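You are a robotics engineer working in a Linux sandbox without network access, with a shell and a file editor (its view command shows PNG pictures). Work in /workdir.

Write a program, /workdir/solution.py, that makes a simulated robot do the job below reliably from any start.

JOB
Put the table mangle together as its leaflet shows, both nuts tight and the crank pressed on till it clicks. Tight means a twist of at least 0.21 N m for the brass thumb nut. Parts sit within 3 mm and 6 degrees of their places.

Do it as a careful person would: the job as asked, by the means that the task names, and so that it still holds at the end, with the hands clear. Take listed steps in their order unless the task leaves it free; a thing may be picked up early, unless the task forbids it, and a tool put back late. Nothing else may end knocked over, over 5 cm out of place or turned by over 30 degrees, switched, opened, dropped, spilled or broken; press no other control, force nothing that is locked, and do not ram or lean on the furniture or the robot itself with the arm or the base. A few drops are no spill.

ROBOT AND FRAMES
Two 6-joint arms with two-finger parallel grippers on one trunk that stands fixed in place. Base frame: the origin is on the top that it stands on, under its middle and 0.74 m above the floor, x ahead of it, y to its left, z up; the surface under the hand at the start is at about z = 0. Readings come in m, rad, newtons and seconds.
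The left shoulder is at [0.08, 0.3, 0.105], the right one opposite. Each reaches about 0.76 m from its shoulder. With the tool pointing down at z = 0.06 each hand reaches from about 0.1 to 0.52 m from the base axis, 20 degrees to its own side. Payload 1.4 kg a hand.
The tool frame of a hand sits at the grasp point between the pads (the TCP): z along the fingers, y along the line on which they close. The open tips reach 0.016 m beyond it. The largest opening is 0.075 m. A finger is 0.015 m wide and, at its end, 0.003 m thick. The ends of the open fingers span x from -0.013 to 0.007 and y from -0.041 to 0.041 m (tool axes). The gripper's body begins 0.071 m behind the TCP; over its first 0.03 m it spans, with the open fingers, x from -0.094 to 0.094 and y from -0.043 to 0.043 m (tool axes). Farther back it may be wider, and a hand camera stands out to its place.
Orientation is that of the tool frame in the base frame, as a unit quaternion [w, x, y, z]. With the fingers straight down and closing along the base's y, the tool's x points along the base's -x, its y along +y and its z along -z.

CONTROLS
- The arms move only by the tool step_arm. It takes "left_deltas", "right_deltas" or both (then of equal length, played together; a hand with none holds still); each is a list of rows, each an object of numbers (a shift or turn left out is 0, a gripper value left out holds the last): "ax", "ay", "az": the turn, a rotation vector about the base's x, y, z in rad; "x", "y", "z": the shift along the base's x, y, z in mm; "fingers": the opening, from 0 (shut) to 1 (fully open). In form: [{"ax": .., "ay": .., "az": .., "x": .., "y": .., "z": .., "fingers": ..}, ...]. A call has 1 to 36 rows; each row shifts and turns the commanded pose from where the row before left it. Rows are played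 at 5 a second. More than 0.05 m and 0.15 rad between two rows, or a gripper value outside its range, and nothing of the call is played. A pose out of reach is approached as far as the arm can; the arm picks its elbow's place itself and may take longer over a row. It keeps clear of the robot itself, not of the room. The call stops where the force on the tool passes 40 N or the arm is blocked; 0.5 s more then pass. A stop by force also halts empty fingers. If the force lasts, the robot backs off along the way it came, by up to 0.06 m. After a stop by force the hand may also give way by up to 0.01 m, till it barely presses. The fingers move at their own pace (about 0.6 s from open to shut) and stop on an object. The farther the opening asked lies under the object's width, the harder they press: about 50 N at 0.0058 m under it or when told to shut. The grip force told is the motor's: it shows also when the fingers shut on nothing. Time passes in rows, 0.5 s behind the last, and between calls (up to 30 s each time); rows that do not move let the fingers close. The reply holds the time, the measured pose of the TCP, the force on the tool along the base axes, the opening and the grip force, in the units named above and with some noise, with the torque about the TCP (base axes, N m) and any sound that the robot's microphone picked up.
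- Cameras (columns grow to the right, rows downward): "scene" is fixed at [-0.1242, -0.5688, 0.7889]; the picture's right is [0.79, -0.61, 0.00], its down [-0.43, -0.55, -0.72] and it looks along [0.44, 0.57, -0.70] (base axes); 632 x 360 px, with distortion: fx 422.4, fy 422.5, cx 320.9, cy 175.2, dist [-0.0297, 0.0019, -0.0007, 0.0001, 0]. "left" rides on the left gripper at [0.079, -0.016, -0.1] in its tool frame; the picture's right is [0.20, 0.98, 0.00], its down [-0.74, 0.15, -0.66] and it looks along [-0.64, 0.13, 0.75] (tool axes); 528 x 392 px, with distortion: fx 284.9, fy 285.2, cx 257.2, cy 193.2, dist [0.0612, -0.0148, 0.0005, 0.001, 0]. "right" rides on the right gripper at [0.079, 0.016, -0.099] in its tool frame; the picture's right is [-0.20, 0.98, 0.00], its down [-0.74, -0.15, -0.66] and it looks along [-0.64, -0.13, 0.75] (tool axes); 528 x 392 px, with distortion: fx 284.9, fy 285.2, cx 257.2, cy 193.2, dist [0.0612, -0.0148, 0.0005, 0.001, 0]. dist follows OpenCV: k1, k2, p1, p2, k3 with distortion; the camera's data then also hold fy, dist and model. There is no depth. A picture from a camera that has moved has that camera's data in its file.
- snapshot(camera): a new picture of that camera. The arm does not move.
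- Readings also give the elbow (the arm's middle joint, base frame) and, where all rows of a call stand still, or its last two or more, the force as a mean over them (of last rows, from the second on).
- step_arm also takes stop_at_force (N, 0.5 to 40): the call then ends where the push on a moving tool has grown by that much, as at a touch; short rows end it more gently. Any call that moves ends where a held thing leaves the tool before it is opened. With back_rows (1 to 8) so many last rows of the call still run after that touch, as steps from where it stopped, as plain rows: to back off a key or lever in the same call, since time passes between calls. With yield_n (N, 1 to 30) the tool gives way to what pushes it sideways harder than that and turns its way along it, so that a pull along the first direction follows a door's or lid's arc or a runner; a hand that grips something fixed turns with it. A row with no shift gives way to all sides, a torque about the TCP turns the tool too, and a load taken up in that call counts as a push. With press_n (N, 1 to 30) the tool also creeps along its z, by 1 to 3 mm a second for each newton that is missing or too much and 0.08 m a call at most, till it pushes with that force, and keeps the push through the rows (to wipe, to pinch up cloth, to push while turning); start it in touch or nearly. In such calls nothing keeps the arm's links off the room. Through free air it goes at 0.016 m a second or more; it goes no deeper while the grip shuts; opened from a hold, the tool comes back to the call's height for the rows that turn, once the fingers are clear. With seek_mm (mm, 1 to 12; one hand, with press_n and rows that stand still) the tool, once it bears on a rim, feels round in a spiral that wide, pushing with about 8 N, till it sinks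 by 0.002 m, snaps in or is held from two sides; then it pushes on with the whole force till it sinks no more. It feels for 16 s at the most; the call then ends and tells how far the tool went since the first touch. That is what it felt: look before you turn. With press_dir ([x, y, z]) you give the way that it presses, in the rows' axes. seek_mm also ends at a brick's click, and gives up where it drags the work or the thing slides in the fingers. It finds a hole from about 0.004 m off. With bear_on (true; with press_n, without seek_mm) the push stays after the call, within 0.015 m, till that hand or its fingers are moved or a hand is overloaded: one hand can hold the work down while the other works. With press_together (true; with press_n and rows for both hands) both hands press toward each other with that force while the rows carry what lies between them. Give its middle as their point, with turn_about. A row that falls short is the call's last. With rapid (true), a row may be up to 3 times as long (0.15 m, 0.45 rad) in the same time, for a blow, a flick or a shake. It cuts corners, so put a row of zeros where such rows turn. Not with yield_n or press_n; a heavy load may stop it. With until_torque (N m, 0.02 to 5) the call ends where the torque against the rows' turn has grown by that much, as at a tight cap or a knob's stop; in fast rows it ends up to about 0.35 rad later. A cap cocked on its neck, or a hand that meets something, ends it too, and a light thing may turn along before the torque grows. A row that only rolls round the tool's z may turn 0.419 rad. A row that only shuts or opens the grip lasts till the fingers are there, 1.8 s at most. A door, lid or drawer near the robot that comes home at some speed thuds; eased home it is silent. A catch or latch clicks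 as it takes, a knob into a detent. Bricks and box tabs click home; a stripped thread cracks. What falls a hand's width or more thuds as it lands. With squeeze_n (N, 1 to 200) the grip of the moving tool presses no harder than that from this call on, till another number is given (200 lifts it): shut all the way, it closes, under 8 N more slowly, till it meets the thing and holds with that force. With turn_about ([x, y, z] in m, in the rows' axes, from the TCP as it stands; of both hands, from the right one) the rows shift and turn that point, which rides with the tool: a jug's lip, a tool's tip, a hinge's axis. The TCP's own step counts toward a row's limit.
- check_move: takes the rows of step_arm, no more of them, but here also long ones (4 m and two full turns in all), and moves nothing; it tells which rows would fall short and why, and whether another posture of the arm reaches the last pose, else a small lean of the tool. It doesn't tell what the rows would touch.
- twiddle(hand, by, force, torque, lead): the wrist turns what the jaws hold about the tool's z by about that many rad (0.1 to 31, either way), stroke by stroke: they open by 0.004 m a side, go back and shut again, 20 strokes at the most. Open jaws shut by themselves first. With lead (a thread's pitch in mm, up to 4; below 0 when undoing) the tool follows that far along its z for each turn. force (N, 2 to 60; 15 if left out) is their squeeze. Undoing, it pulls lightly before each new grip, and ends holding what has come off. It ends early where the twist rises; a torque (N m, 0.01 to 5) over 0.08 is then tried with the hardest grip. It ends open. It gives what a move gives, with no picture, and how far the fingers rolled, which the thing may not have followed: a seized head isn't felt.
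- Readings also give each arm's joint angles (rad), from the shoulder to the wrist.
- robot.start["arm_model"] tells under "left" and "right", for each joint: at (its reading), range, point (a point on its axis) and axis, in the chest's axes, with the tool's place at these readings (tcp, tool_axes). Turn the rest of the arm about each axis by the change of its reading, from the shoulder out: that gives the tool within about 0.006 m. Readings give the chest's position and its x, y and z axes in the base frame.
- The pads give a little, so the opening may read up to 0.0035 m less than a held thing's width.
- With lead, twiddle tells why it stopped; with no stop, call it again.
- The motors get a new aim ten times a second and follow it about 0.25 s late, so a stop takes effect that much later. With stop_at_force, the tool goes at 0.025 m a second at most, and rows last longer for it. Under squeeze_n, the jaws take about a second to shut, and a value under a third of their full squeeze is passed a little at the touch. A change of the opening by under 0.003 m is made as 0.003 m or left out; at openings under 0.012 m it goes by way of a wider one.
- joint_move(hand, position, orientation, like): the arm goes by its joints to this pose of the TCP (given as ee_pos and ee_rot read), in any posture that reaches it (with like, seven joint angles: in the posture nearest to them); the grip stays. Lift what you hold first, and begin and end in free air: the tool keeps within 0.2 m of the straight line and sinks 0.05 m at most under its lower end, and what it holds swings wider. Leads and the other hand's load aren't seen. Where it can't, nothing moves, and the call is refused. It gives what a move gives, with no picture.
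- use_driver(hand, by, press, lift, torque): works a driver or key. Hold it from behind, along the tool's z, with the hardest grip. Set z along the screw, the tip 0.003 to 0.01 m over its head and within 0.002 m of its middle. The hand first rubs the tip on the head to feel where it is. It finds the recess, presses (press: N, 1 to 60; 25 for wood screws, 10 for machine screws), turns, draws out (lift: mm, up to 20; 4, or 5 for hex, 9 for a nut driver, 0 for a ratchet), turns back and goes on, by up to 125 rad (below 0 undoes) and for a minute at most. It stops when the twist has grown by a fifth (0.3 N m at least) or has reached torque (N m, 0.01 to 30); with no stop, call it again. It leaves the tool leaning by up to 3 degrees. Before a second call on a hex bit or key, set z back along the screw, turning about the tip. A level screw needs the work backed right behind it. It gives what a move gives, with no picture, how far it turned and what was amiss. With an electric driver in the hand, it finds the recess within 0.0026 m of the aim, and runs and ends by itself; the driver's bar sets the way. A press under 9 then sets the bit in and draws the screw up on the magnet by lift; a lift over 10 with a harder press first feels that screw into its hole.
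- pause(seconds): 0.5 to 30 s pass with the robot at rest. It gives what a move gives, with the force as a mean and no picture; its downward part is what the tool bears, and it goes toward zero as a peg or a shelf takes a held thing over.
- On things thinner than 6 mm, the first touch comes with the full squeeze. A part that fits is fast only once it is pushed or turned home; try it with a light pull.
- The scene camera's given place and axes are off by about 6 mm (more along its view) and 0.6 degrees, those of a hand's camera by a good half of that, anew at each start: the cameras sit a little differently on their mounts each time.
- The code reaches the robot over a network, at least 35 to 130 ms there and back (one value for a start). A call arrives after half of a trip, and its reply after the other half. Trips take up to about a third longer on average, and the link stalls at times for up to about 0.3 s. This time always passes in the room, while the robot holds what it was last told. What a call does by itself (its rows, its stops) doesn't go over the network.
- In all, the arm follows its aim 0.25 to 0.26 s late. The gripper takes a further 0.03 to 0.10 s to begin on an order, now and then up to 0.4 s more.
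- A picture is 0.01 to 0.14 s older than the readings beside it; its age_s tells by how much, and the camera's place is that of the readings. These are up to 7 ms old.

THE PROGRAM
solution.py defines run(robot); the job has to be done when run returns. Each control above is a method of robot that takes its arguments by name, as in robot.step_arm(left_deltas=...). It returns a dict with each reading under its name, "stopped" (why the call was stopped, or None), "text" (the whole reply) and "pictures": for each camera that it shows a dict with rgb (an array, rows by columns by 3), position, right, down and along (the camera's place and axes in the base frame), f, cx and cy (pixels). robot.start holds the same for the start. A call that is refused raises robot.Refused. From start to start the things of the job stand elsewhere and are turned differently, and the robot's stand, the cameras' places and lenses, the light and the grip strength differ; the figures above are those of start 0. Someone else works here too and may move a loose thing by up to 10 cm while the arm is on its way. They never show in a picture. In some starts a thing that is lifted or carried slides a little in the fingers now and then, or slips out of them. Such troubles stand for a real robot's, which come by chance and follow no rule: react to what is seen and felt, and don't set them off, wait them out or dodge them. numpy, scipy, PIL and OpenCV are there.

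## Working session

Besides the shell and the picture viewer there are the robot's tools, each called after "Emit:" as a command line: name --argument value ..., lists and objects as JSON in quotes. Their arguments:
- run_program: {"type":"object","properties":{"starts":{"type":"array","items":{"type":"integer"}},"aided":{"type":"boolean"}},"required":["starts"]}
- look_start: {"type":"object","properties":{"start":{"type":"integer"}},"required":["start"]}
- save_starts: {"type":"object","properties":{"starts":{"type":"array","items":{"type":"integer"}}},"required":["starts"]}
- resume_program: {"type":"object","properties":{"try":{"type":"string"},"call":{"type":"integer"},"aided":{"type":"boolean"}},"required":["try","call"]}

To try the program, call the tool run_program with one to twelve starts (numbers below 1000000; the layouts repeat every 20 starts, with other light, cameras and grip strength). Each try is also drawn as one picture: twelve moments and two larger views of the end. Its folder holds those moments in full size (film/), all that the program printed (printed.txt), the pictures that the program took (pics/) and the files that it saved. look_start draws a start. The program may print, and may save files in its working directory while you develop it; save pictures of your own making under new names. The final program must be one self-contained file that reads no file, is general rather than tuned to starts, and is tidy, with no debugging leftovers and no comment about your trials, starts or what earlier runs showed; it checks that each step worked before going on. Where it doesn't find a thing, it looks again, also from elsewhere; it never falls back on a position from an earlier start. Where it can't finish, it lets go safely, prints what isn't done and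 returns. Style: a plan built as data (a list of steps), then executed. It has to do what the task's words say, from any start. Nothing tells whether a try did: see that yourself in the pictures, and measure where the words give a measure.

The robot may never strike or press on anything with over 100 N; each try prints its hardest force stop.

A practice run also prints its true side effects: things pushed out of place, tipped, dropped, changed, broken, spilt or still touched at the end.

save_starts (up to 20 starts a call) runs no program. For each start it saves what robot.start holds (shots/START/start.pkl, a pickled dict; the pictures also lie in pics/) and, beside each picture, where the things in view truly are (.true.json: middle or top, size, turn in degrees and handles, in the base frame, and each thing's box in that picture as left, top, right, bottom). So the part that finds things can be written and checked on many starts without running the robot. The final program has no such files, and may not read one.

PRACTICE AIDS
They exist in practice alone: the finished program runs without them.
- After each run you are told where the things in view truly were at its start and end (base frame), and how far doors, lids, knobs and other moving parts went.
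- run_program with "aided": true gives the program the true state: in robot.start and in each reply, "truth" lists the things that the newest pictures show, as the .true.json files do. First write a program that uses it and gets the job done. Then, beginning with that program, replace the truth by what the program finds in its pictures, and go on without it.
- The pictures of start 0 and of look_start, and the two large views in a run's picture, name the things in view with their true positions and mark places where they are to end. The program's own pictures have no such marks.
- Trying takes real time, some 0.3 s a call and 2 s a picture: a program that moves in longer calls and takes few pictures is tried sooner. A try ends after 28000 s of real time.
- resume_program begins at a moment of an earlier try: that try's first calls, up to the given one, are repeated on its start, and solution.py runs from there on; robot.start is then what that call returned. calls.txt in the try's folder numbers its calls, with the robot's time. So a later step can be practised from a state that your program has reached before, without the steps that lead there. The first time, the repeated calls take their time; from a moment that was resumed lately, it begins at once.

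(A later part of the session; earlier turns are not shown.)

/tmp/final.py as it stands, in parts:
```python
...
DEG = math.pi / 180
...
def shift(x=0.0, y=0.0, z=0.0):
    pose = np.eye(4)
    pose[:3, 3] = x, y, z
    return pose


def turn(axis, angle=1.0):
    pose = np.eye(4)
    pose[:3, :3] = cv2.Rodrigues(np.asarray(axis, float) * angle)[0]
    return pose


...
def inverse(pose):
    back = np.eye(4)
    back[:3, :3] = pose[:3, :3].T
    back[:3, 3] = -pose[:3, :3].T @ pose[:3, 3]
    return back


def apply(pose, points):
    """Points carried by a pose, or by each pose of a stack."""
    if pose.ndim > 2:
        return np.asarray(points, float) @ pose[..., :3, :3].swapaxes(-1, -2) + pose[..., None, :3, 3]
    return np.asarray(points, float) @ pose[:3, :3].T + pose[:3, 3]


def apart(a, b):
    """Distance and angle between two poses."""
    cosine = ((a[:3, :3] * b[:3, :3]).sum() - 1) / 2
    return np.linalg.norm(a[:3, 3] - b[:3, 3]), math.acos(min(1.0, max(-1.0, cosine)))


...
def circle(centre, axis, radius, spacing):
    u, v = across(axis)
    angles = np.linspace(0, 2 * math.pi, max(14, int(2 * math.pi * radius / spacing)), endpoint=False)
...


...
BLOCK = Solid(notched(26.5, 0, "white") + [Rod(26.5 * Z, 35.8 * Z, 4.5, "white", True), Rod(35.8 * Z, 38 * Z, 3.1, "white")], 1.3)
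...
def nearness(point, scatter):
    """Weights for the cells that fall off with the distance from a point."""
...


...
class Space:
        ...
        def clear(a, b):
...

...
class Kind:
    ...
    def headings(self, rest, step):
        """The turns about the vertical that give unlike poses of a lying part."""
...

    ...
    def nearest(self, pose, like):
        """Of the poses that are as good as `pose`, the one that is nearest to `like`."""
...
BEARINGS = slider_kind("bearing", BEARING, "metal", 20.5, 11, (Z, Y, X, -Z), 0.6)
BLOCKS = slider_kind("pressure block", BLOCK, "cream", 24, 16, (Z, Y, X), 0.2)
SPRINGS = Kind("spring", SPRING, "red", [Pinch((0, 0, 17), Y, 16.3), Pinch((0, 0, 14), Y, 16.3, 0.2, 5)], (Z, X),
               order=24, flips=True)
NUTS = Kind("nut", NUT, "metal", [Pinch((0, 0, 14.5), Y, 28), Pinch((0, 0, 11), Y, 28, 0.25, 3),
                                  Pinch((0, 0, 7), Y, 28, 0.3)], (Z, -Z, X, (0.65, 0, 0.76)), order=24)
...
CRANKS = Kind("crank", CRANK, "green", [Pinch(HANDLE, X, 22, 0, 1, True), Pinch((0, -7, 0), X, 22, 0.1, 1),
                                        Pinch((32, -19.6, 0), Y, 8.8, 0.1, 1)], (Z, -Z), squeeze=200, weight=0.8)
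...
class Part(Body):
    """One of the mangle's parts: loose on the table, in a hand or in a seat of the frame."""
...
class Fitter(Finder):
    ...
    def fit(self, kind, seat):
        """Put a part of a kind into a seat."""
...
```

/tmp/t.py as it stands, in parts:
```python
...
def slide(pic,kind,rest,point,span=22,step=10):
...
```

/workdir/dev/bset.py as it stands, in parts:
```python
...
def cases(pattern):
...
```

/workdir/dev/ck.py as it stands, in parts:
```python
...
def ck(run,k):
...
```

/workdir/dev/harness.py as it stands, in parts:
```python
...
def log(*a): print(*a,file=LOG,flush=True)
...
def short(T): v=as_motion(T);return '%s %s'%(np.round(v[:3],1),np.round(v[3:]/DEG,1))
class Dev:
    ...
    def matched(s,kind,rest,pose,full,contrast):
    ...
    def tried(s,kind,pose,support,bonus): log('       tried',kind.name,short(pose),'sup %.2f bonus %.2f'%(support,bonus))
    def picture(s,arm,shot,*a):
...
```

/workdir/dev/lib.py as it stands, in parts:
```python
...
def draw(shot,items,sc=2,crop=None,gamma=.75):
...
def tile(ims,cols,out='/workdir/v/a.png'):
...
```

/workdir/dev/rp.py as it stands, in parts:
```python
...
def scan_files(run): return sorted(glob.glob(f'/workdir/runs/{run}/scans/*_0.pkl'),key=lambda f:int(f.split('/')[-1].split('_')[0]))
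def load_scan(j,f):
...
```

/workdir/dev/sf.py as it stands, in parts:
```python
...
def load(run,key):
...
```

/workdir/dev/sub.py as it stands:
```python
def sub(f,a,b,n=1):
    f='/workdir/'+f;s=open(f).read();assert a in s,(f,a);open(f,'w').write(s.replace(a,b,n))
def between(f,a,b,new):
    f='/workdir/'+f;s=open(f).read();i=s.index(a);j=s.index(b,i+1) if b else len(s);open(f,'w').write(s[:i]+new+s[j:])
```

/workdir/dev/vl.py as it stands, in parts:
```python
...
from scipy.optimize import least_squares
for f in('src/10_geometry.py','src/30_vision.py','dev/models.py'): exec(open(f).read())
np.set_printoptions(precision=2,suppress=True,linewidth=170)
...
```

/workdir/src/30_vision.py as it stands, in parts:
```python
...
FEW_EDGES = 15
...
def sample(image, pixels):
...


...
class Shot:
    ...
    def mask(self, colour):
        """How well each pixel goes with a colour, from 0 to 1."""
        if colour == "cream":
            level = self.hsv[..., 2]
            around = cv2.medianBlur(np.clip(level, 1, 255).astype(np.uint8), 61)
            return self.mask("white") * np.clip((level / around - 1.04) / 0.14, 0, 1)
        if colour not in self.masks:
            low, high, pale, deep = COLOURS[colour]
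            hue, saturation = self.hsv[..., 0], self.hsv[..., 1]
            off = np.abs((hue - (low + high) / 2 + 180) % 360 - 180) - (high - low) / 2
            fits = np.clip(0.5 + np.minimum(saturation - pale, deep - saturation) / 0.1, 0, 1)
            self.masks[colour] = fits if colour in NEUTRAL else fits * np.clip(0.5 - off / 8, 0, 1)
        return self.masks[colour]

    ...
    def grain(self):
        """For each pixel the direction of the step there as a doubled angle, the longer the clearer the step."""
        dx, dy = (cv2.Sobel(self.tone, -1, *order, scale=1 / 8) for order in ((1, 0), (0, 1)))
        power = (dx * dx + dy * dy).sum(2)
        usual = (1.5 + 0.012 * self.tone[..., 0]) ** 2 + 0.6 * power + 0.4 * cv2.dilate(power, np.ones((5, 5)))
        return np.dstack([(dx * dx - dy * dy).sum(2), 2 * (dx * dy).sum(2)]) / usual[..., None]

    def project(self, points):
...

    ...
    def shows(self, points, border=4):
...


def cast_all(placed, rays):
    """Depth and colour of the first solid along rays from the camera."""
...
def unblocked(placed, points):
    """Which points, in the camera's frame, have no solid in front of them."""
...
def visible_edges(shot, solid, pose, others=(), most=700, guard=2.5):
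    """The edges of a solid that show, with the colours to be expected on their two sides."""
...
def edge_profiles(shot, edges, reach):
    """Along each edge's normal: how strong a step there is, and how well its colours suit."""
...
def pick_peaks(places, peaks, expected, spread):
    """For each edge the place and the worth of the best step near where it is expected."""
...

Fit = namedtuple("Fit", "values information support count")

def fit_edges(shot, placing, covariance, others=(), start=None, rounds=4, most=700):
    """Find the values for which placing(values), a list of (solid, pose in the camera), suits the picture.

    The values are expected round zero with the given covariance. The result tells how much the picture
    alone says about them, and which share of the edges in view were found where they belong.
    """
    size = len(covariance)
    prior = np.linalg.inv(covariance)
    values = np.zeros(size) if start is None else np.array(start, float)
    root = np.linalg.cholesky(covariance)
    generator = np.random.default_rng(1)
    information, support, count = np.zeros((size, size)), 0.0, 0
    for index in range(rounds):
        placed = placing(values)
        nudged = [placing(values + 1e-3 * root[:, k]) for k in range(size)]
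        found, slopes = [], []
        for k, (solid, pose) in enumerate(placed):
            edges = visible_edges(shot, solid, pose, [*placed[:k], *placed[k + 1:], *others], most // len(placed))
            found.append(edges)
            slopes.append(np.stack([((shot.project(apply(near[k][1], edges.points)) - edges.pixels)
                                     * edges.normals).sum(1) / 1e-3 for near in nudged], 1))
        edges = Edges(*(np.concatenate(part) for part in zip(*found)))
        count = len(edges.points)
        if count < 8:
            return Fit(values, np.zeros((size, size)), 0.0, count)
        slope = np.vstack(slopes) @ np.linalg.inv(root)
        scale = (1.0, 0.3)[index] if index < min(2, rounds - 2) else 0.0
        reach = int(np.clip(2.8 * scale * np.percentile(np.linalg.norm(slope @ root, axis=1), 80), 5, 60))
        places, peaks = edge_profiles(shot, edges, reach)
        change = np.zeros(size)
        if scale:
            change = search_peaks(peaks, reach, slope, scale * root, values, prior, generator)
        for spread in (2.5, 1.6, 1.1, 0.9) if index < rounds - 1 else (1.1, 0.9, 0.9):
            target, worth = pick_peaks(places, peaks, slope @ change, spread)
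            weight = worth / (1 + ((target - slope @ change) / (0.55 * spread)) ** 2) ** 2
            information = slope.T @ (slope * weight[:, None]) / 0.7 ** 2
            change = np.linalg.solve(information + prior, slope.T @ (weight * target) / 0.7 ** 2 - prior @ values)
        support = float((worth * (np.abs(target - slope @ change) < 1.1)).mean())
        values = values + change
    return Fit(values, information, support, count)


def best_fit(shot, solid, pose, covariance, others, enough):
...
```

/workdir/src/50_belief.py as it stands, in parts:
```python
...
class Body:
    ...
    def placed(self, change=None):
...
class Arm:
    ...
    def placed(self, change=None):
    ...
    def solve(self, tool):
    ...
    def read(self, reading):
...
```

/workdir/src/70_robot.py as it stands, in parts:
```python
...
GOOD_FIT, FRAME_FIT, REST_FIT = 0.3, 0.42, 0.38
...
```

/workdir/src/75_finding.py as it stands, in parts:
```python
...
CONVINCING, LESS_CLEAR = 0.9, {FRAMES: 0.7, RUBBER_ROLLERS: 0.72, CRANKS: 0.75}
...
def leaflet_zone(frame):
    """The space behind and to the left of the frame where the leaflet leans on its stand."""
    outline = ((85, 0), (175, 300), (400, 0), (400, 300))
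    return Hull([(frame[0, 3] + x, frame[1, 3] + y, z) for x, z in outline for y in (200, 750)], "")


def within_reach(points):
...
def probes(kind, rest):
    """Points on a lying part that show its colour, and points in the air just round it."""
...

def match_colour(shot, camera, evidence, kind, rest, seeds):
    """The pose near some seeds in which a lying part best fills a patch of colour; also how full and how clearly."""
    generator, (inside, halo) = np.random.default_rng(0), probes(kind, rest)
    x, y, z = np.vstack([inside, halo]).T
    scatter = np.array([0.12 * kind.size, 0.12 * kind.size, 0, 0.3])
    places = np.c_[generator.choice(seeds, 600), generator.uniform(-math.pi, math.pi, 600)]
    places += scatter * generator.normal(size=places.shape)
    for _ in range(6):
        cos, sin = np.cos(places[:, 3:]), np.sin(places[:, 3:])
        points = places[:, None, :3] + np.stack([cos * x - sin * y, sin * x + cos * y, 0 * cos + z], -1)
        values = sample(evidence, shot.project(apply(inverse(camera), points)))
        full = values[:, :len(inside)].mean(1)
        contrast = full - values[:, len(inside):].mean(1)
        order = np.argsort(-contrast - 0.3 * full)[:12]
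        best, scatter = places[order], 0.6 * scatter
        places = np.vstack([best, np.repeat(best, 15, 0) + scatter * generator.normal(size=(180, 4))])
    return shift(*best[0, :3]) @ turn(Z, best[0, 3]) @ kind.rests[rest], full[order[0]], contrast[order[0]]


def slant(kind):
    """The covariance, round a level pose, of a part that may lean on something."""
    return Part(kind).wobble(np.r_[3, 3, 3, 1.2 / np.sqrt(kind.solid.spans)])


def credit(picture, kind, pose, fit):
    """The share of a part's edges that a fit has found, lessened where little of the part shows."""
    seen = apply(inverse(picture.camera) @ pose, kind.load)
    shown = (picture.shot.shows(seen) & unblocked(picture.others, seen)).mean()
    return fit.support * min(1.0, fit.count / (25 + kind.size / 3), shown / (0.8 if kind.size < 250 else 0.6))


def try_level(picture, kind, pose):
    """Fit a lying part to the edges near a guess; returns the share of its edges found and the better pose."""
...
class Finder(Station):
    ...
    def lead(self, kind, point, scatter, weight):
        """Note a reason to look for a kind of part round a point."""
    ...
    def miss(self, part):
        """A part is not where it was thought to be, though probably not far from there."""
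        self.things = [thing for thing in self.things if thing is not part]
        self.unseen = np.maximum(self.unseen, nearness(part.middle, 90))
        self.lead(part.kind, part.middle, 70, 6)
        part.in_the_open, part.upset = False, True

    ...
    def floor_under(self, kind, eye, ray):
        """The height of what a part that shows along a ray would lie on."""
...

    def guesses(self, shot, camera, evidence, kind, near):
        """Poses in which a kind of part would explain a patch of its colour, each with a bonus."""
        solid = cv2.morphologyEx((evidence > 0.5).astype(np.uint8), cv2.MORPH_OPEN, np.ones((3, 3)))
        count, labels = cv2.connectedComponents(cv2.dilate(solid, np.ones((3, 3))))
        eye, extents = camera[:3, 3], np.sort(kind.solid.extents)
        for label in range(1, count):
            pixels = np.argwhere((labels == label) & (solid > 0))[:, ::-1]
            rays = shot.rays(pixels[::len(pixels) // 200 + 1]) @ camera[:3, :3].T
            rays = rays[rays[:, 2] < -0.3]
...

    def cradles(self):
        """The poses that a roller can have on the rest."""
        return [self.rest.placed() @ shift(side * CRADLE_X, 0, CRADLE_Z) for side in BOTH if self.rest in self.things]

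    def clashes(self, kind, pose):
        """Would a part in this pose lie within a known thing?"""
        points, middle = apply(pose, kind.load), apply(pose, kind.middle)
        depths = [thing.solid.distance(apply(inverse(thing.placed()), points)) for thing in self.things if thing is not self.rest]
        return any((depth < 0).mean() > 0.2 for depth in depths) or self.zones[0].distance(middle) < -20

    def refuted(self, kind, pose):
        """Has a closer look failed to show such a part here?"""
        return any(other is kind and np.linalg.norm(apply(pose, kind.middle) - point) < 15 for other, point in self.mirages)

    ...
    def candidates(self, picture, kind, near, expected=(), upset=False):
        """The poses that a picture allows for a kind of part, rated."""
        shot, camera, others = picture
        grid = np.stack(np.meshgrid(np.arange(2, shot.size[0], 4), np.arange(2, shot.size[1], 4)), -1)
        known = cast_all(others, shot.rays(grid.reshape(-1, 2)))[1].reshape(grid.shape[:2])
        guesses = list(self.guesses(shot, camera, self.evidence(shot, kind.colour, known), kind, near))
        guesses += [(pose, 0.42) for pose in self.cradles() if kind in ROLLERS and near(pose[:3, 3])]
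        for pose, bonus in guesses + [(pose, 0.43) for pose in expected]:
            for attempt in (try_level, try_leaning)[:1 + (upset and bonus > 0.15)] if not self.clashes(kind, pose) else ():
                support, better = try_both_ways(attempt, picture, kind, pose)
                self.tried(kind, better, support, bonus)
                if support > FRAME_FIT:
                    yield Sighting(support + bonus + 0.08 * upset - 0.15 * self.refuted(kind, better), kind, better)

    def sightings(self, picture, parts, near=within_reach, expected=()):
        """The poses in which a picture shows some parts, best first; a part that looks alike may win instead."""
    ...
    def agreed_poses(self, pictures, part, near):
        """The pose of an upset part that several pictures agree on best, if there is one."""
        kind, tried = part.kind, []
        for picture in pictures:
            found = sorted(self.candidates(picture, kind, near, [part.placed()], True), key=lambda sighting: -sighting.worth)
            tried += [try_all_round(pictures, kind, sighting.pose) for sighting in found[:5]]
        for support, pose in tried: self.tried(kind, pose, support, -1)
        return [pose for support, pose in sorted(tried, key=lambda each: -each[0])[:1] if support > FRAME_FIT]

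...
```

```bash
cd /workdir; export OMP_NUM_THREADS=1; cat > /tmp/t2.py <<'EOF'
exec(open('/tmp/t.py').read().split("\nif __name__")[0])
def blobs(j,pic,kind):
    shot,camera,others=pic
    grid = np.stack(np.meshgrid(np.arange(2, shot.size[0], 4), np.arange(2, shot.size[1], 4)), -1)
    known = cast_all(others, shot.rays(grid.reshape(-1, 2)))[1].reshape(grid.shape[:2])
    evidence=j.evidence(shot,kind.colour,known)
    solid = cv2.morphologyEx((evidence > 0.5).astype(np.uint8), cv2.MORPH_OPEN, np.ones((3, 3)))
    count, labels = cv2.connectedComponents(cv2.dilate(solid, np.ones((3, 3))))
    eye, extents = camera[:3, 3], np.sort(kind.solid.extents)
    for label in range(1, count):
        pixels = np.argwhere((labels == label) & (solid > 0))[:, ::-1]
        rays = shot.rays(pixels[::len(pixels) // 200 + 1]) @ camera[:3, :3].T
        rays = rays[rays[:, 2] < -0.3]
        if not len(rays): continue
        floor = j.floor_under(kind, eye, rays.mean(0))
        seeds = eye + rays * (floor + 24 - eye[2]) / rays[:, 2:];seeds[:, 2] = floor
        seeds = seeds[within_reach(seeds)]
        distance = np.linalg.norm(seeds.mean(0) - eye) if len(seeds) else np.inf
        share = len(pixels) * (distance / shot.focal[0]) ** 2 / (extents[1] * extents[2])
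        if distance > 520 or not 0.05 < share < 8: continue
        if j.zones[0].distance(seeds.mean(0)+40*Z)<-15: continue
        yield seeds.mean(0),share,evidence
def feats(pic,kind,pose,evidence):
    shot,camera,others=pic;seen=inverse(camera)@pose;e=visible_edges(shot,kind.solid,seen,others);n=e.normals
    if len(n)<8: return [0]*6
    g=(sample(shot.grain,e.pixels[None])[0]*np.c_[n[:,0]**2-n[:,1]**2,2*n[:,0]*n[:,1]]).sum(1).mean()
    ins,halo=[shot.project(apply(seen@inverse(kind.rests[0]),p)) for p in probes(kind,0)]
    out=cast_all([(kind.solid,seen)],shot.rays(halo))[0]==np.inf
    mag=np.linalg.norm(shot.grain,axis=2);f=lambda im,p:sample(im,p[None])[0]
    return g,f(mag,halo[out]).mean(),f(evidence,ins).mean(),f(evidence,ins).mean()-f(evidence,halo).mean(),f(shot.mask('white'),ins).mean(),np.abs(f(shot.tone[...,0],halo[out])/np.median(f(shot.tone[...,0],halo[out]))-1).mean()
rows=[];miss=[]
for tag,j,arm,shot,parts in cases(sys.argv[1]):
    pic=j.picture(arm,shot);k=BLOCKS;got=[]
    for c,share,ev in blobs(j,pic,k):
        r=slide(pic,k,0,c,18)
        if not r: continue
        c2=[r[0]]+[x for x in r if apart(x[1],k.nearest(r[0][1],x[1]))[1]>25*DEG][:1]
        sup,P,sc=max([(*try_level(pic,k,x[1]),x[0]) for x in c2],key=lambda t:t[0])
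        d,a=min(apart(P,k.nearest(T,P)) for kk,T in parts if kk is k)
        rows.append((tag,d,a/DEG,sup,sc,*feats(pic,k,P,ev),share,np.linalg.norm(P[:3,3]-pic.camera[:3,3]),P));got.append(P)
    for kk,T in parts:
        if kk is not k: continue
        p=apply(inverse(pic.camera)@T,k.load);d=np.linalg.norm(p.mean(0))
        if (shot.shows(p)&unblocked(pic.others,p)).mean()<.9 or d>480: continue
        miss.append((tag,d,min([apart(P,k.nearest(T,P))[0] for P in got]+[999])))
pickle.dump((rows,miss),open(sys.argv[2],'wb'))
EOF
(timeout 560 python3 /tmp/t2.py '025*' /tmp/r1.pkl &  timeout 560 python3 /tmp/t2.py '02[234]*' /tmp/r2.pkl; wait); cat > /tmp/t3.py <<'EOF'
exec(open('/workdir/dev/lib.py').read())
rows=[];miss=[]
for f in glob.glob('/tmp/r[12].pkl'): a,b=pickle.load(open(f,'rb'));rows+=a;miss+=b
print(len(rows),len(miss),'missed',[(t,int(d),int(e)) for t,d,e in miss if e>12])
T=np.array([r[3:-1] for r in rows if r[1]<12 and r[2]<12]);F=np.array([r[3:-1] for r in rows if r[1]>=20]);W=np.array([r[3:-1] for r in rows if r[1]<20 and not(r[1]<12 and r[2]<12)])
print('sup sc g halo full contrast white hvar share dist',len(T),len(W),len(F))
print(np.percentile(T,[2,10,50,90,98],0));print(np.percentile(W,[10,50,90,100],0))
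for r in sorted([r for r in rows if r[1]>=20],key=lambda r:-r[3])[:22]: print(r[0],np.array(r[3:-1]),r[-1][:3,3].astype(int))
EOF
python3 /tmp/t3.py
```

```text
2272 117 missed [('025_107:134', 284, 39), ('025_113:44', 373, 30), ('025_113:85', 236, 15), ('025_115:79', 390, 13), ('025_116:57', 265, 52), ('025_116:162', 245, 50), ('025_118:45', 285, 23), ('025_118:62', 259, 59), ('025_118:122', 327, 73)]
sup sc g halo full contrast white hvar share dist 142 25 2105
[[  0.31   0.16   0.28   0.2    0.18  -0.11   1.     0.06   0.07 218.7 ]
 [  0.56   0.24   0.38   0.22   0.23   0.02   1.     0.07   0.21 224.98]
 [  0.72   0.33   0.48   0.3    0.5    0.26   1.     0.1    0.57 288.45]
 [  0.82   0.46   0.61   0.35   0.72   0.55   1.     0.19   0.96 346.65]
 [  0.86   0.51   0.65   0.38   0.79   0.63   1.     0.36   1.2  390.14]]
[[  0.23   0.14   0.09   0.17   0.09  -0.16   0.99   0.09   0.13 250.19]
 [  0.36   0.19   0.18   0.24   0.3    0.03   1.     0.21   0.26 293.13]
 [  0.43   0.27   0.28   0.38   0.55   0.25   1.     0.48   0.63 340.06]
 [  0.5    0.27   0.54   0.45   0.63   0.44   1.     1.25   1.6  491.27]]
025_112:120 [  0.67   0.24   0.43   0.26   0.28  -0.06   1.     0.4    0.82 466.11] [ 238 -753    2]
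025_112:57 [  0.65   0.28   0.32   0.31   0.74   0.4    0.98   0.36   0.77 340.63] [412 205   2]
025_107:79 [  0.64   0.35   0.32   0.24   0.63   0.15   1.     0.34   1.46 521.36] [ 577 -601    2]
025_103:63 [  0.63   0.36   0.51   0.25   0.13  -0.04   0.87   0.25   0.22 256.08] [232 404   2]
025_112:47 [  0.63   0.28   0.43   0.4    0.36   0.07   0.94   0.27   0.74 326.28] [397 206   2]
025_118:62 [  0.6    0.22   0.3    0.19   0.39   0.16   0.98   0.2    1.08 445.68] [ 152 -761    2]
025_101:58 [  0.58   0.41   0.47   0.42   0.32   0.15   1.     0.11   0.05 339.62] [426 413   2]
025_107:134 [  0.57   0.29   0.29   0.42   0.18   0.02   0.96   0.3    0.1  367.41] [ 384 -107    2]
025_101:58 [  0.57   0.41   0.47   0.43   0.17   0.07   1.     0.11   0.07 349.27] [453 411   2]
025_112:57 [  0.57   0.36   0.43   0.34   0.62   0.16   1.     0.26   0.07 445.04] [608 249   2]
025_118:288 [  0.57   0.35   0.39   0.23   0.29   0.08   1.     0.08   0.31 232.42] [ 276 -315    2]
025_110:45 [  0.55   0.24   0.51   0.24   0.18  -0.01   0.92   0.28   0.06 309.28] [ 260 -203    2]
025_103:78 [  0.55   0.3    0.31   0.27   0.5    0.12   1.     0.23   1.06 339.11] [277  26   2]
025_112:68 [  0.54   0.25   0.33   0.21   0.13  -0.02   1.     0.14   0.05 312.38] [ 447 -409    2]
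025_107:62 [  0.54   0.34   0.47   0.28   0.2    0.01   1.     0.2    0.06 306.12] [ 267 -212    2]
025_110:117 [  0.54   0.26   0.28   0.33   0.55   0.23   0.99   0.15   1.31 511.  ] [ 248 -814    2]
025_107:62 [  0.54   0.39   0.36   0.24   0.09  -0.03   1.     0.15   0.08 280.81] [ 315 -225    2]
025_116:81 [  0.54   0.42   0.46   0.24   0.84   0.43   1.     0.56   1.35 373.02] [572 257   2]
025_109:58 [  0.54   0.38   0.43   0.33   0.15  -0.06   1.     0.15   0.39 289.79] [151 359   2]
025_110:52 [  0.53   0.24   0.32   0.32   0.95   0.21   1.     0.25   4.74 524.02] [557 208   2]
025_113:77 [  0.53   0.3   -0.05   0.3    0.26   0.06   0.99   0.22   0.53 393.51] [ 525 -153    2]
025_115:58 [  0.53   0.29   0.42   0.28   0.61   0.2    1.     0.36   0.09 252.01] [ 543 -263    2]
```

```bash
cd /workdir; export OMP_NUM_THREADS=1; ls /tmp/r?.pkl; grep -hE "tried pressure.*bonus -1" runs/025_start107/log.txt runs/025_start112/log.txt | awk '{print $(NF-2)}' | sort -r | head -30 | tr '\n' ' '; echo; for s in runs/025*; do grep -B16 "AGREED" $s/log.txt | grep -E "bonus -1|AGREED" | awk -v s=$s '/bonus -1/{if($(NF-2)>m)m=$(NF-2)} /AGREED/{printf "%s %s %s | ", substr(s,15),$5,m; m=0}'; done; echo; cat > /tmp/t4.py <<'EOF'
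exec(open('/workdir/dev/bset.py').read().split("\nif __name__")[0])
rows=[]
for f in glob.glob('/tmp/r[12].pkl'): rows+=pickle.load(open(f,'rb'))[0]
by={}
for r in rows:
    if r[3]>.42: by.setdefault(r[0],[]).append(r)
out=[];ims=[]
for tag,j,arm,shot,parts in cases('025*'):
    for r in by.get(tag,()):
        pic=j.picture(arm,shot);seen=inverse(pic.camera)@r[-1];e=visible_edges(shot,BLOCK,seen,pic.others)
        pl,pk=edge_profiles(shot,e,5);t,w=pick_peaks(pl,pk,np.zeros(len(pl)),.9);w=w*(np.abs(t)<1.1)
        M=np.linalg.eigvals(np.linalg.solve(e.normals.T@e.normals,e.normals.T@(e.normals*w[:,None]))).real.min()
        pin=w[e.owners>=5].mean() if (e.owners>=5).any() else 0
        top=shot.project(apply(seen,np.array([(x,y,26.5) for x in(-11,-9,-7,7,9,11) for y in(-5,0,5)])));v=sample(shot.tone[...,0],top[None])[0]
        halo=shot.project(apply(seen@inverse(BLOCKS.rests[0]),probes(BLOCKS,0)[1]));h=np.median(sample(shot.tone[...,0],halo[None])[0])
        out.append((r,M,pin,np.median(v)/h,v.std()/v.mean()))
        if r[1]>20 and r[3]>.53:
            u=(shot.size-1-shot.project(apply(seen,BLOCKS.middle))).astype(int)*2;im=cv2.copyMakeBorder(draw(shot,[e],2,gamma=1),70,70,70,70,0)[u[1]:u[1]+140,u[0]:u[0]+140].copy();cv2.putText(im,'%.2f %.2f %.2f'%(r[3],M,pin),(1,10),0,.4,(0,0,255));ims.append(im)
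pickle.dump(out,open('/tmp/o.pkl','wb'));tile(ims,8)
f=lambda o:(o[0][3],o[1],o[2],o[3],o[4],o[0][5],o[0][8])
T=np.array([f(o) for o in out if o[0][1]<12 and o[0][2]<12]);F=np.array([f(o) for o in out if o[0][1]>20])
print('sup minor pin bright var grain contrast',len(T),len(F));print(np.percentile(T,[2,10,50,90],0));print(np.percentile(F,[10,50,90,98,100],0))
EOF
python3 /tmp/t4.py
```

```text
/tmp/r1.pkl
0.65 0.64 0.63 0.63 0.62 0.61 0.61 0.61 0.59 0.59 0.59 0.59 0.58 0.58 0.58 0.58 0.57 0.57 0.57 0.57 0.57 0.56 0.56 0.56 0.56 0.55 0.55 0.54 0.54 0.54 
103 feed 0.67 | 103 feed 0.62 | 103 crank 0.56 | 107 pressure 0.49 | 107 pressure 0.61 | 107 pressure 0.65 | 107 pressure 0.43 | 107 pressure 0.52 | 107 pressure 0.43 | 107 pressure 0.46 | 107 pressure 0.41 | 107 pressure 0.47 | 107 pressure 0.46 | 107 pressure 0.48 | 107 pressure 0.30 | 107 pressure 0.25 | 107 pressure 0.40 | 107 pressure 0.57 | 107 pressure 0.51 | 107 pressure 0.41 | 107 pressure 0.45 | 107 pressure 0.54 | 107 pressure 0.63 | 107 pressure 0.53 | 107 pressure 0.59 | 107 pressure 0.42 | 107 pressure 0.54 | 107 pressure 0.45 | 107 pressure 0.61 | 110 nut 0.45 | 110 nut 0.64 | 110 nut 0.73 | 110 nut 0.77 | 110 feed 0.64 | 110 crank 0.59 | 112 pressure 0.49 | 112 pressure 0.47 | 112 pressure 0.45 | 112 pressure 0.42 | 112 pressure 0.44 | 112 pressure 0.34 | 112 pressure 0.48 | 112 pressure 0.49 | 112 pressure 0.57 | 112 pressure 0.53 | 112 pressure 0.58 | 112 pressure 0.46 | 112 pressure 0.53 | 116 spring 0.88 | 118 bearing 0.68 | 118 top 0.75 | 118 nut 0.76 | 118 nut 0.76 | 
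sup minor pin bright var grain contrast 136 134
[[ 0.47  0.38  0.    1.2   0.04  0.28 -0.11]
 [ 0.6   0.5   0.17  1.3   0.06  0.39  0.02]
 [ 0.72  0.66  0.41  1.43  0.11  0.48  0.28]
 [ 0.82  0.77  0.61  1.59  0.19  0.6   0.55]]
[[ 0.43  0.06  0.    0.87  0.04  0.21 -0.1 ]
 [ 0.48  0.13  0.13  1.02  0.12  0.32  0.06]
 [ 0.54  0.33  0.33  1.27  0.28  0.43  0.21]
 [ 0.63  0.45  0.53  1.54  0.41  0.49  0.37]
 [ 0.67  0.51  0.98  1.6   0.59  0.52  0.43]]
```

View /workdir/v/a.png

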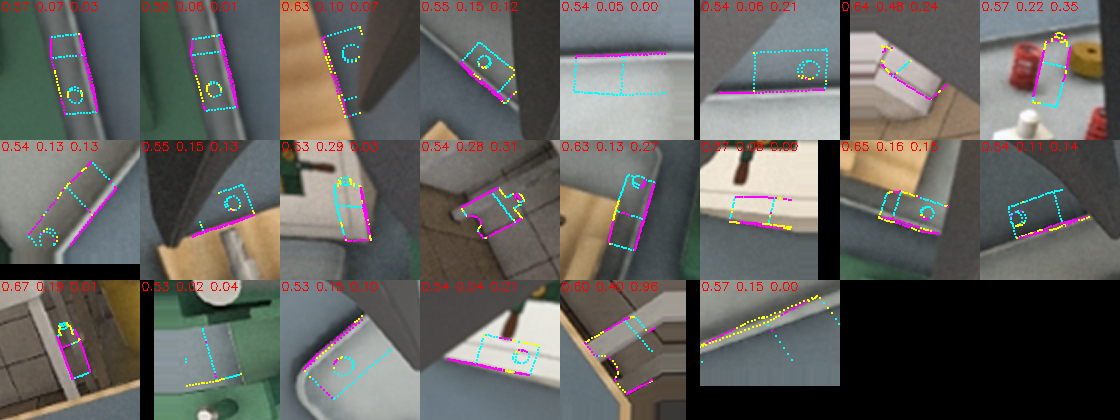

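```bash
cd /workdir; export OMP_NUM_THREADS=1; cp -r src dev/src_025b; cat > /tmp/e.py <<'EOF'
exec(open('/workdir/dev/sub.py').read())
V='src/30_vision.py';F='src/75_finding.py'
sub(V,'''            level = self.hsv[..., 2]
''','''            level = self.hsv[..., 2] * (1 - self.hsv[..., 1])
''')
sub(V,'''        return np.dstack([(dx * dx - dy * dy).sum(2), 2 * (dx * dy).sum(2)]) / usual[..., None]
''','''        return cv2.GaussianBlur(np.dstack([(dx * dx - dy * dy).sum(2) / usual, 2 * (dx * dy).sum(2) / usual]), (0, 0), 0.8)
''')
sub(V,'"values information support count"','"values information support weakest count"')
sub(V,'''    alone says about them, and which share of the edges in view were found where they belong.
''','''    alone says about them, and which share of the edges in view were found where they belong: of all,
    and of those in the direction that fared worst.
''')
sub(V,'''    information, support, count = np.zeros((size, size)), 0.0, 0
''','')
sub(V,'''        count = len(edges.points)
        if count < 8:
            return Fit(values, np.zeros((size, size)), 0.0, count)''','''        if len(edges.points) < 8:
            return Fit(values, np.zeros((size, size)), 0.0, 0.0, len(edges.points))''')
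sub(V,'''        support = float((worth * (np.abs(target - slope @ change) < 1.1)).mean())
        values = values + change
    return Fit(values, information, support, count)''','''        values = values + change
    hits = worth * (np.abs(target - slope @ change) < 1.1)
    facing = (edges.normals @ circle(np.zeros(3), Z, 1, 0.4)[0][:, :2].T) ** 2
    return Fit(values, information, hits.mean(), (hits @ facing / (facing.sum(0) + 0.1)).min(), len(hits))''')
sub(F,'''for x, z in outline for y''','''for x, z in outline for y''')
sub(F,'''def slant(kind):''','''def match_edges(picture, kind, rest, point):
    """The two unlike poses round a point in which a lying part's edges best go with the picture's grain."""
    shot, back, matches = picture.shot, inverse(picture.camera), []
    steps = np.arange(-20, 20, 1.2 * np.linalg.norm(apply(back, point)) / shot.focal[0])
    moves = np.stack(np.meshgrid(steps, steps, [0]), -1).reshape(-1, 3)
    for angle in kind.headings(kind.rests[rest], 10):
        pose = shift(*point) @ turn(Z, angle) @ kind.rests[rest]
        edges = visible_edges(shot, kind.solid, back @ pose, most=60)
        if len(edges.points) > FEW_EDGES:
            x, y = edges.normals.T
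            grain = sample(shot.grain, shot.project(apply(back @ pose, edges.points) + (moves @ back[:3, :3].T)[:, None]))
            scores = (grain * np.c_[x * x - y * y, 2 * x * y]).sum(2).mean(1)
            matches.append((scores.max(), shift(*moves[scores.argmax()]) @ pose))
    poses = [pose for score, pose in sorted(matches, key=lambda match: -match[0]) if score > 0.17]
    return poses[:1] + [pose for pose in poses if apart(pose, kind.nearest(poses[0], pose))[1] > 25 * DEG][:1]


def slant(kind):''')
sub(F,'''    return fit.support * min(1.0, fit.count''','''    share = fit.weakest + 0.05 if kind.size < 50 else fit.support
    return share * min(1.0, fit.count''')
between(F,'    def guesses(self','    def cradles','''    def patches(self, picture, evidence, kind, near):
        """For each patch of colour that suits a kind of part in size: where its pixels would lie on the table."""
        solid = cv2.morphologyEx((evidence > 0.5).astype(np.uint8), cv2.MORPH_OPEN, np.ones((3, 3)))
        count, labels = cv2.connectedComponents(cv2.dilate(solid, np.ones((3, 3))))
        (shot, camera, _), extents = picture, np.sort(kind.solid.extents)
        eye, height = camera[:3, 3], 22 if kind is BLOCKS else min(extents[0] / 2, 22)
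        for label in range(1, count):
            pixels = np.argwhere((labels == label) & (solid > 0))[:, ::-1]
            rays = shot.rays(pixels[::len(pixels) // 200 + 1]) @ camera[:3, :3].T
            rays = rays[rays[:, 2] < -0.3]
            if not len(rays):
                continue
            floor = self.floor_under(kind, eye, rays.mean(0))
            seeds = eye + rays * (floor + height - eye[2]) / rays[:, 2:]
            seeds[:, 2] = floor
            seeds = seeds[near(seeds) & (self.zones[0].distance(seeds + 40 * Z) > -25)]
            distance = np.linalg.norm(seeds.mean(0) - eye) if len(seeds) else np.inf
            share = len(pixels) * (distance / shot.focal[0]) ** 2 / (extents[1] * extents[2])
            if distance < 800 and kind.colour in ("metal", "red") and 0.2 < share < 3:
                self.lead(kind, seeds.mean(0), 35, 12)
            if distance < (520 if kind.size < 100 else 800) and 0.08 < share < 8:
                yield seeds

    def guesses(self, picture, evidence, kind, seeds, upset):
        """Poses in which a kind of part would explain a patch, each with a bonus; only an upset part lies anyhow."""
        rests = range(len(kind.rests) if upset or kind is CRANKS else 1)
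        if kind is BLOCKS:
            for rest in rests:
                yield from [(pose, 0.3 + 0.06 * (rest == 0)) for pose in match_edges(picture, kind, rest, seeds.mean(0))]
            return
        matches = [match_colour(picture, evidence, kind, rest, seeds) for rest in rests]
        for rest, (pose, full, contrast) in enumerate(matches):
            self.matched(kind, rest, pose, full, contrast)
            if full > 0.5 and contrast > max(0.15, 0.7 * max(match[2] for match in matches)):
                point = (pose @ inverse(kind.rests[rest]))[:3, 3]
                for guess in [pose, *(match_edges(picture, kind, rest, point) if kind is BEARINGS else ())]:
                    yield guess, 0.5 * contrast + 0.06 * (rest == 0)

''')
sub(F,'def match_colour(shot, camera, evidence,','def match_colour(picture, evidence,')
sub(F,'sample(evidence, shot.project(apply(inverse(camera), points)))','sample(evidence, picture.shot.project(apply(inverse(picture.camera), points)))')
between(F,'    def clashes(self','    def refuted','''    def clashes(self, kind, pose):
        """Would a part in this pose lie within the table or a known thing?"""
        points = apply(pose, kind.load)
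        depths = [thing.solid.distance(apply(inverse(thing.placed()), points)) for thing in self.things if thing is not self.rest]
        return any((depth < 0).mean() > 0.2 for depth in (points[:, 2] + 3, *depths))

''')
sub(F,'''        shot, camera, others = picture
        grid =''','''        shot, _, others = picture
        grid =''')
sub(F,'''        guesses = list(self.guesses(shot, camera, self.evidence(shot, kind.colour, known), kind, near))
''','''        evidence = self.evidence(shot, kind.colour, known)
        guesses = [guess for seeds in self.patches(picture, evidence, kind, near)
                   for guess in self.guesses(picture, evidence, kind, seeds, upset)]
''')
sub(F,'''        return [pose for support, pose in sorted(tried, key=lambda each: -each[0])[:1] if support > FRAME_FIT]''',
'''        tried.sort(key=lambda each: -each[0])
        return [pose for support, pose in tried if support > FRAME_FIT and not self.clashes(kind, pose)][:1]''')
EOF
python3 /tmp/e.py; cat > dev/bev.py <<'EOF'
# bev.py runglob kinds out : recall and false sightings of the detector on early scans
exec(open('/workdir/dev/bset.py').read().split("\nif __name__")[0])
K=[k for k in (BEARINGS,BLOCKS,SPRINGS,NUTS) if any(w in k.name for w in sys.argv[2].split(','))];rows=[];true=[];t0=time.time();c=0
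for tag,j,arm,shot,parts in cases(sys.argv[1]):
    if int(tag.split(':')[1])>105: continue
    pic=j.picture(arm,shot);c+=1
    for k in K:
        found=list(j.candidates(pic,k,within_reach))
        def err(P,T): return np.linalg.norm((P-T)[:2,3]),apart(P,k.nearest(T,P))[1]/DEG
        for s in found: rows.append((k.name,tag,s.worth,*min(err(s.pose,T) for kk,T in parts if kk is k),s.pose[:3,3].astype(int)))
        for kk,T in parts:
            p=apply(inverse(pic.camera)@T,k.load);d=np.linalg.norm(p.mean(0))
            if kk is not k or (shot.shows(p)&unblocked(pic.others,p)).mean()<.9 or d>450: continue
            near=sorted([(-s.worth,err(s.pose,T)[1]) for s in found if err(s.pose,T)[0]<12]+[(0,0)])[0];true.append((k.name,tag,-near[0],near[1],int(d)))
print('%.1f s a picture'%((time.time()-t0)/c))
for k in K:
    t=[x for x in true if x[0]==k.name];w=np.array([x[2] for x in t]);print(k.name,len(t),'worth pct',np.percentile(w,[5,10,25,50,90]),'recall %.2f'%(w>LESS_CLEAR.get(k,CONVINCING)).mean(),'wrong turn',[(x[1],round(x[2],2),int(x[3])) for x in t if x[3]>15 and x[2]>.85])
    print('   low',[(x[1][4:],round(x[2],2),x[4]) for x in t if x[2]<.85][:14])
    print('   false',[(r[1][4:],round(r[2],2),int(r[3])) for r in sorted([r for r in rows if r[0]==k.name and r[3]>=12],key=lambda r:-r[2])[:9]])
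EOF
(timeout 570 python3 dev/bev.py '025*' block > /tmp/o1 2>&1 & timeout 570 python3 dev/bev.py '025*' bearing,spring,nut >/tmp/o2 2>&1; wait); cat /tmp/o1 /tmp/o2 | sed 's/np.float[0-9]*//g'
```

```text
1.3 s a picture
pressure block 89 worth pct [0.   0.   0.99 1.07 1.19] recall 0.83 wrong turn []
   low [('101:72', 0, 279), ('107:66', 0, 365), ('109:68', 0, 298), ('110:49', 0, 270), ('110:55', 0, 362), ('113:44', 0, 373), ('113:85', 0, 236), ('115:79', 0, 390), ('116:57', 0, 265), ('117:59', 0, 231), ('118:45', 0, 285), ('118:62', 0, 259)]
   false [('118:62', (0.87), 12), ('103:61', (0.87), 24), ('103:63', (0.86), 428), ('107:79', (0.86), 499), ('110:71', (0.84), 880), ('114:53', (0.83), 703), ('114:53', (0.82), 703), ('107:79', (0.82), 485), ('115:66', (0.82), 168)]
0.4 s a picture
bearing 60 worth pct [0.88 0.9  0.98 1.09 1.28] recall 0.88 wrong turn []
   low [('107:97', (0.81), 211)]
   false [('112:76', (1.3), 165), ('112:76', (1.3), 165), ('110:58', (1.16), 161), ('110:58', (1.14), 161)]
spring 101 worth pct [0.87 0.89 0.97 1.2  1.39] recall 0.87 wrong turn []
   low [('103:67', (0.85), 295), ('107:66', (0.82), 372), ('112:68', (0.84), 281), ('115:79', 0, 434)]
   false []
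nut 88 worth pct [0.92 1.02 1.14 1.23 1.33] recall 0.94 wrong turn []
   low [('110:49', 0, 236), ('115:64', 0, 207), ('117:47', 0, 277)]
   false [('103:67', (1.24), 73), ('103:61', (1.22), 69), ('103:99', (1.16), 68), ('103:78', (1.08), 71), ('103:59', (1.02), 71), ('103:87', (0.83), 70)]
```

```bash
cd /workdir; export OMP_NUM_THREADS=1; cat > /tmp/t5.py <<'EOF'
exec(open('/workdir/dev/bset.py').read().split("\nif __name__")[0])
def variant(shot,mode,thr):
    level=shot.hsv[...,2]*(1-shot.hsv[...,1]);l8=np.clip(level,1,255).astype(np.uint8);med=cv2.medianBlur(l8,61)
    op=cv2.morphologyEx(cv2.medianBlur(l8,7),cv2.MORPH_OPEN,np.ones((mode[1],)*2)) if mode[1] else med
    around={'m':med,'o':op,'x':np.maximum(med,op)}[mode[0]]
    return shot.mask('white')*np.clip((level/around-thr)/.14,0,1)
V=[(('m',0),1.04),(('x',31),1.04),(('x',41),1.04),(('x',31),1.08),(('o',31),1.12),(('o',41),1.15),(('o',25),1.12),(('x',25),1.04)];R={v:([],[]) for v in V}
for tag,j,arm,shot,parts in cases('02[45]*'):
    if int(tag.split(':')[1])>105: continue
    pic=j.picture(arm,shot);T=[]
    for k,P in parts:
        p=apply(inverse(pic.camera)@P,k.load)
        if k is BLOCKS and (shot.shows(p)&unblocked(pic.others,p)).mean()>.9 and np.linalg.norm(p.mean(0))<450: T.append(P[:2,3])
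    if not T: continue
    grid = np.stack(np.meshgrid(np.arange(2, shot.size[0], 4), np.arange(2, shot.size[1], 4)), -1)
    known = cast_all(pic.others, shot.rays(grid.reshape(-1, 2)))[1].reshape(grid.shape[:2])
    for v in V:
        shot.masks['x']=variant(shot,*v);S=[s.mean(0)[:2] for s in j.patches(pic,j.evidence(shot,'x',known),BLOCKS,within_reach)]
        R[v][0].append(len(S));R[v][1].extend((min([np.abs(s-t).max() for s in S]+[99]),tag) for t in T)
for v,(n,d) in R.items(): e=np.array([x[0] for x in d]);print(v,'seeds %.1f'%np.mean(n),len(e),'within 12: %.2f 17: %.2f'%((e<12).mean(),(e<17).mean()),[x[1][4:] for x in d if x[0]>17][:8])
EOF
python3 /tmp/t5.py
```

```text
(('m', 0), 1.04) seeds 14.4 140 within 12: 0.87 17: 0.89 ['0:60', '2:50', '2:71', '4:47', '8:66', '8:70', '107:66', '109:68']
(('x', 31), 1.04) seeds 13.2 140 within 12: 0.90 17: 0.91 ['2:71', '4:47', '8:66', '8:70', '109:68', '110:55', '113:44', '113:85']
(('x', 41), 1.04) seeds 13.8 140 within 12: 0.88 17: 0.91 ['0:60', '2:71', '4:47', '8:66', '8:70', '109:68', '110:55', '113:44']
(('x', 31), 1.08) seeds 11.7 140 within 12: 0.89 17: 0.93 ['2:71', '8:61', '8:66', '8:70', '107:94', '113:44', '115:79', '116:57']
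(('o', 31), 1.12) seeds 14.6 140 within 12: 0.69 17: 0.73 ['0:60', '2:71', '4:47', '5:53', '5:55', '6:57', '8:59', '8:59']
(('o', 41), 1.15) seeds 12.5 140 within 12: 0.49 17: 0.53 ['0:53', '0:60', '11:54', '11:57', '11:59', '11:74', '2:46', '2:71']
(('o', 25), 1.12) seeds 13.9 140 within 12: 0.88 17: 0.94 ['0:60', '2:71', '8:66', '8:70', '109:68', '109:70', '113:44', '115:79']
(('x', 25), 1.04) seeds 12.7 140 within 12: 0.89 17: 0.91 ['2:71', '4:47', '8:66', '8:70', '109:68', '110:55', '113:44', '113:85']
```

```bash
cd /workdir; export OMP_NUM_THREADS=1; cat > /tmp/e.py <<'EOF'
exec(open('/workdir/dev/sub.py').read())
V='src/30_vision.py';F='src/75_finding.py'
between(V,'        if colour == "cream":','        if colour not in self.masks','''        if colour == "cream":
            level = self.hsv[..., 2] * (1 - self.hsv[..., 1])
            coarse = np.clip(level, 1, 255).astype(np.uint8)
            wide = cv2.morphologyEx(cv2.medianBlur(coarse, 7), cv2.MORPH_OPEN, np.ones((31, 31)))
            return self.mask("white") * np.clip((level / np.maximum(wide, cv2.medianBlur(coarse, 61)) - 1.08) / 0.14, 0, 1)
''')
sub(F,'''        self.unseen = np.maximum(self.unseen, nearness(part.middle, 90))
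''','''        self.unseen = np.maximum(self.unseen, nearness(part.middle, 90).clip(0.1))
''')
EOF
python3 /tmp/e.py; cat dev/ck.py; cat > /tmp/t6.py <<'EOF'
exec(open('/workdir/dev/rp.py').read());import re
run=sys.argv[1];j=ck(run,9);part=[p for p in j.parts if p.kind is BLOCKS][0];part.upset=True;zones=j.zones
fs={int(f.split('/')[-1].split('_')[0]):f for f in scan_files(run)};L=open(f'/workdir/runs/{run}/log.txt').read().split('STEP 9')[1]
sup=[];j.tried=lambda k,p,s,b: b==-1 and sup.append(s)
for m in list(re.finditer(r'SIGHT #(\d+)|AGREED \[(.*?)\].*?\[\'\[(.*?)\]',L))[:int(sys.argv[2])]:
    if m.group(1):
        arm,sh,n=load_scan(j,fs[int(m.group(1))]);j.things=[t for t in j.things if t.solid is not BLOCK or t.local[2,3]>80];t=time.time();r=j.sightings(j.picture(arm,sh),[part]);print(n,'%.0fs'%(time.time()-t),[(round(float(s.worth),2),s.pose[:3,3].astype(int).tolist(),round(float(s.pose[2,2]),1)) for s in r])
    else:
        P=[]
        for n in eval(m.group(2)): arm,sh,_=load_scan(j,fs[n]);P.append(j.picture(arm,sh))
        c=np.array(m.group(3).split(),float);fake=Part(BLOCKS);fake.local=shift(*c[:2],2);sup.clear();r=j.agreed_poses(P,fake,lambda p:np.linalg.norm(p-c,axis=-1)<50);print('  agreed',m.group(2),'%.2f'%max(sup+[0]),[short(x) for x in r])
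EOF
(python3 /tmp/t6.py 025_start107 26 > /tmp/o1 2>&1 & python3 /tmp/t6.py 025_start112 14 > /tmp/o2 2>&1; wait); cat /tmp/o1 /tmp/o2
```

```text
exec(open('/workdir/dev/fake.py').read())
def ck(run,k):
    j=Off.__new__(Off);j.robot=FakeRobot(int(run.split('start')[-1]));j.restore(f'/workdir/runs/{run}/ck_{k}.pkl');return j
318 38s [(0.99, [321, -168, 2], 1.0), (0.95, [322, 35, 18], 0.3)]
320 18s []
324 30s [(1.01, [36, -194, -4], 0.5)]
327 23s []
330 19s []
334 34s []
337 46s [(0.98, [553, 512, 17], -0.3)]
339 22s [(0.99, [601, 432, 5], 0.0), (0.92, [554, 515, 11], 0.1), (0.9, [552, 429, 8], 0.1)]
341 10s [(0.9, [219, 698, 6], 0.6)]
343 24s [(1.01, [548, 421, 10], 0.3)]
345 18s []
348 20s [(1.01, [533, -206, 14], 0.5)]
351 22s []
353 32s []
355 11s []
357 24s []
  agreed 359, 361, 364 0.00 []
  agreed 366, 368, 371 0.00 []
  agreed 373, 375, 377 0.00 []
  agreed 379, 381, 383 0.00 []
  agreed 385, 387, 389 0.00 []
  agreed 391, 394, 397 0.00 []
  agreed 399, 401, 403 0.00 []
411 16s [(0.98, [562, 606, 2], 1.0)]
  agreed 414, 416, 418 0.00 []
  agreed 420, 422, 425 0.00 []
329 4s []
331 18s []
  agreed 333, 335, 338 0.00 []
  agreed 340, 342, 345 0.00 []
  agreed 347, 349, 351 0.00 []
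353 10s [(0.99, [529, 361, 6], 0.4), (0.97, [533, 243, 7], 0.3)]
  agreed 356, 358, 361 0.31 []
  agreed 363, 365, 368 0.34 []
378 17s [(1.08, [541, 236, 9], 0.0), (1.05, [531, 358, 5], 0.5)]
  agreed 380, 382, 385 0.30 []
  agreed 388, 390, 392 0.24 []
  agreed 394, 397, 399 0.38 []
  agreed 403, 405, 407 0.35 []
  agreed 409, 411, 414 0.37 []
```

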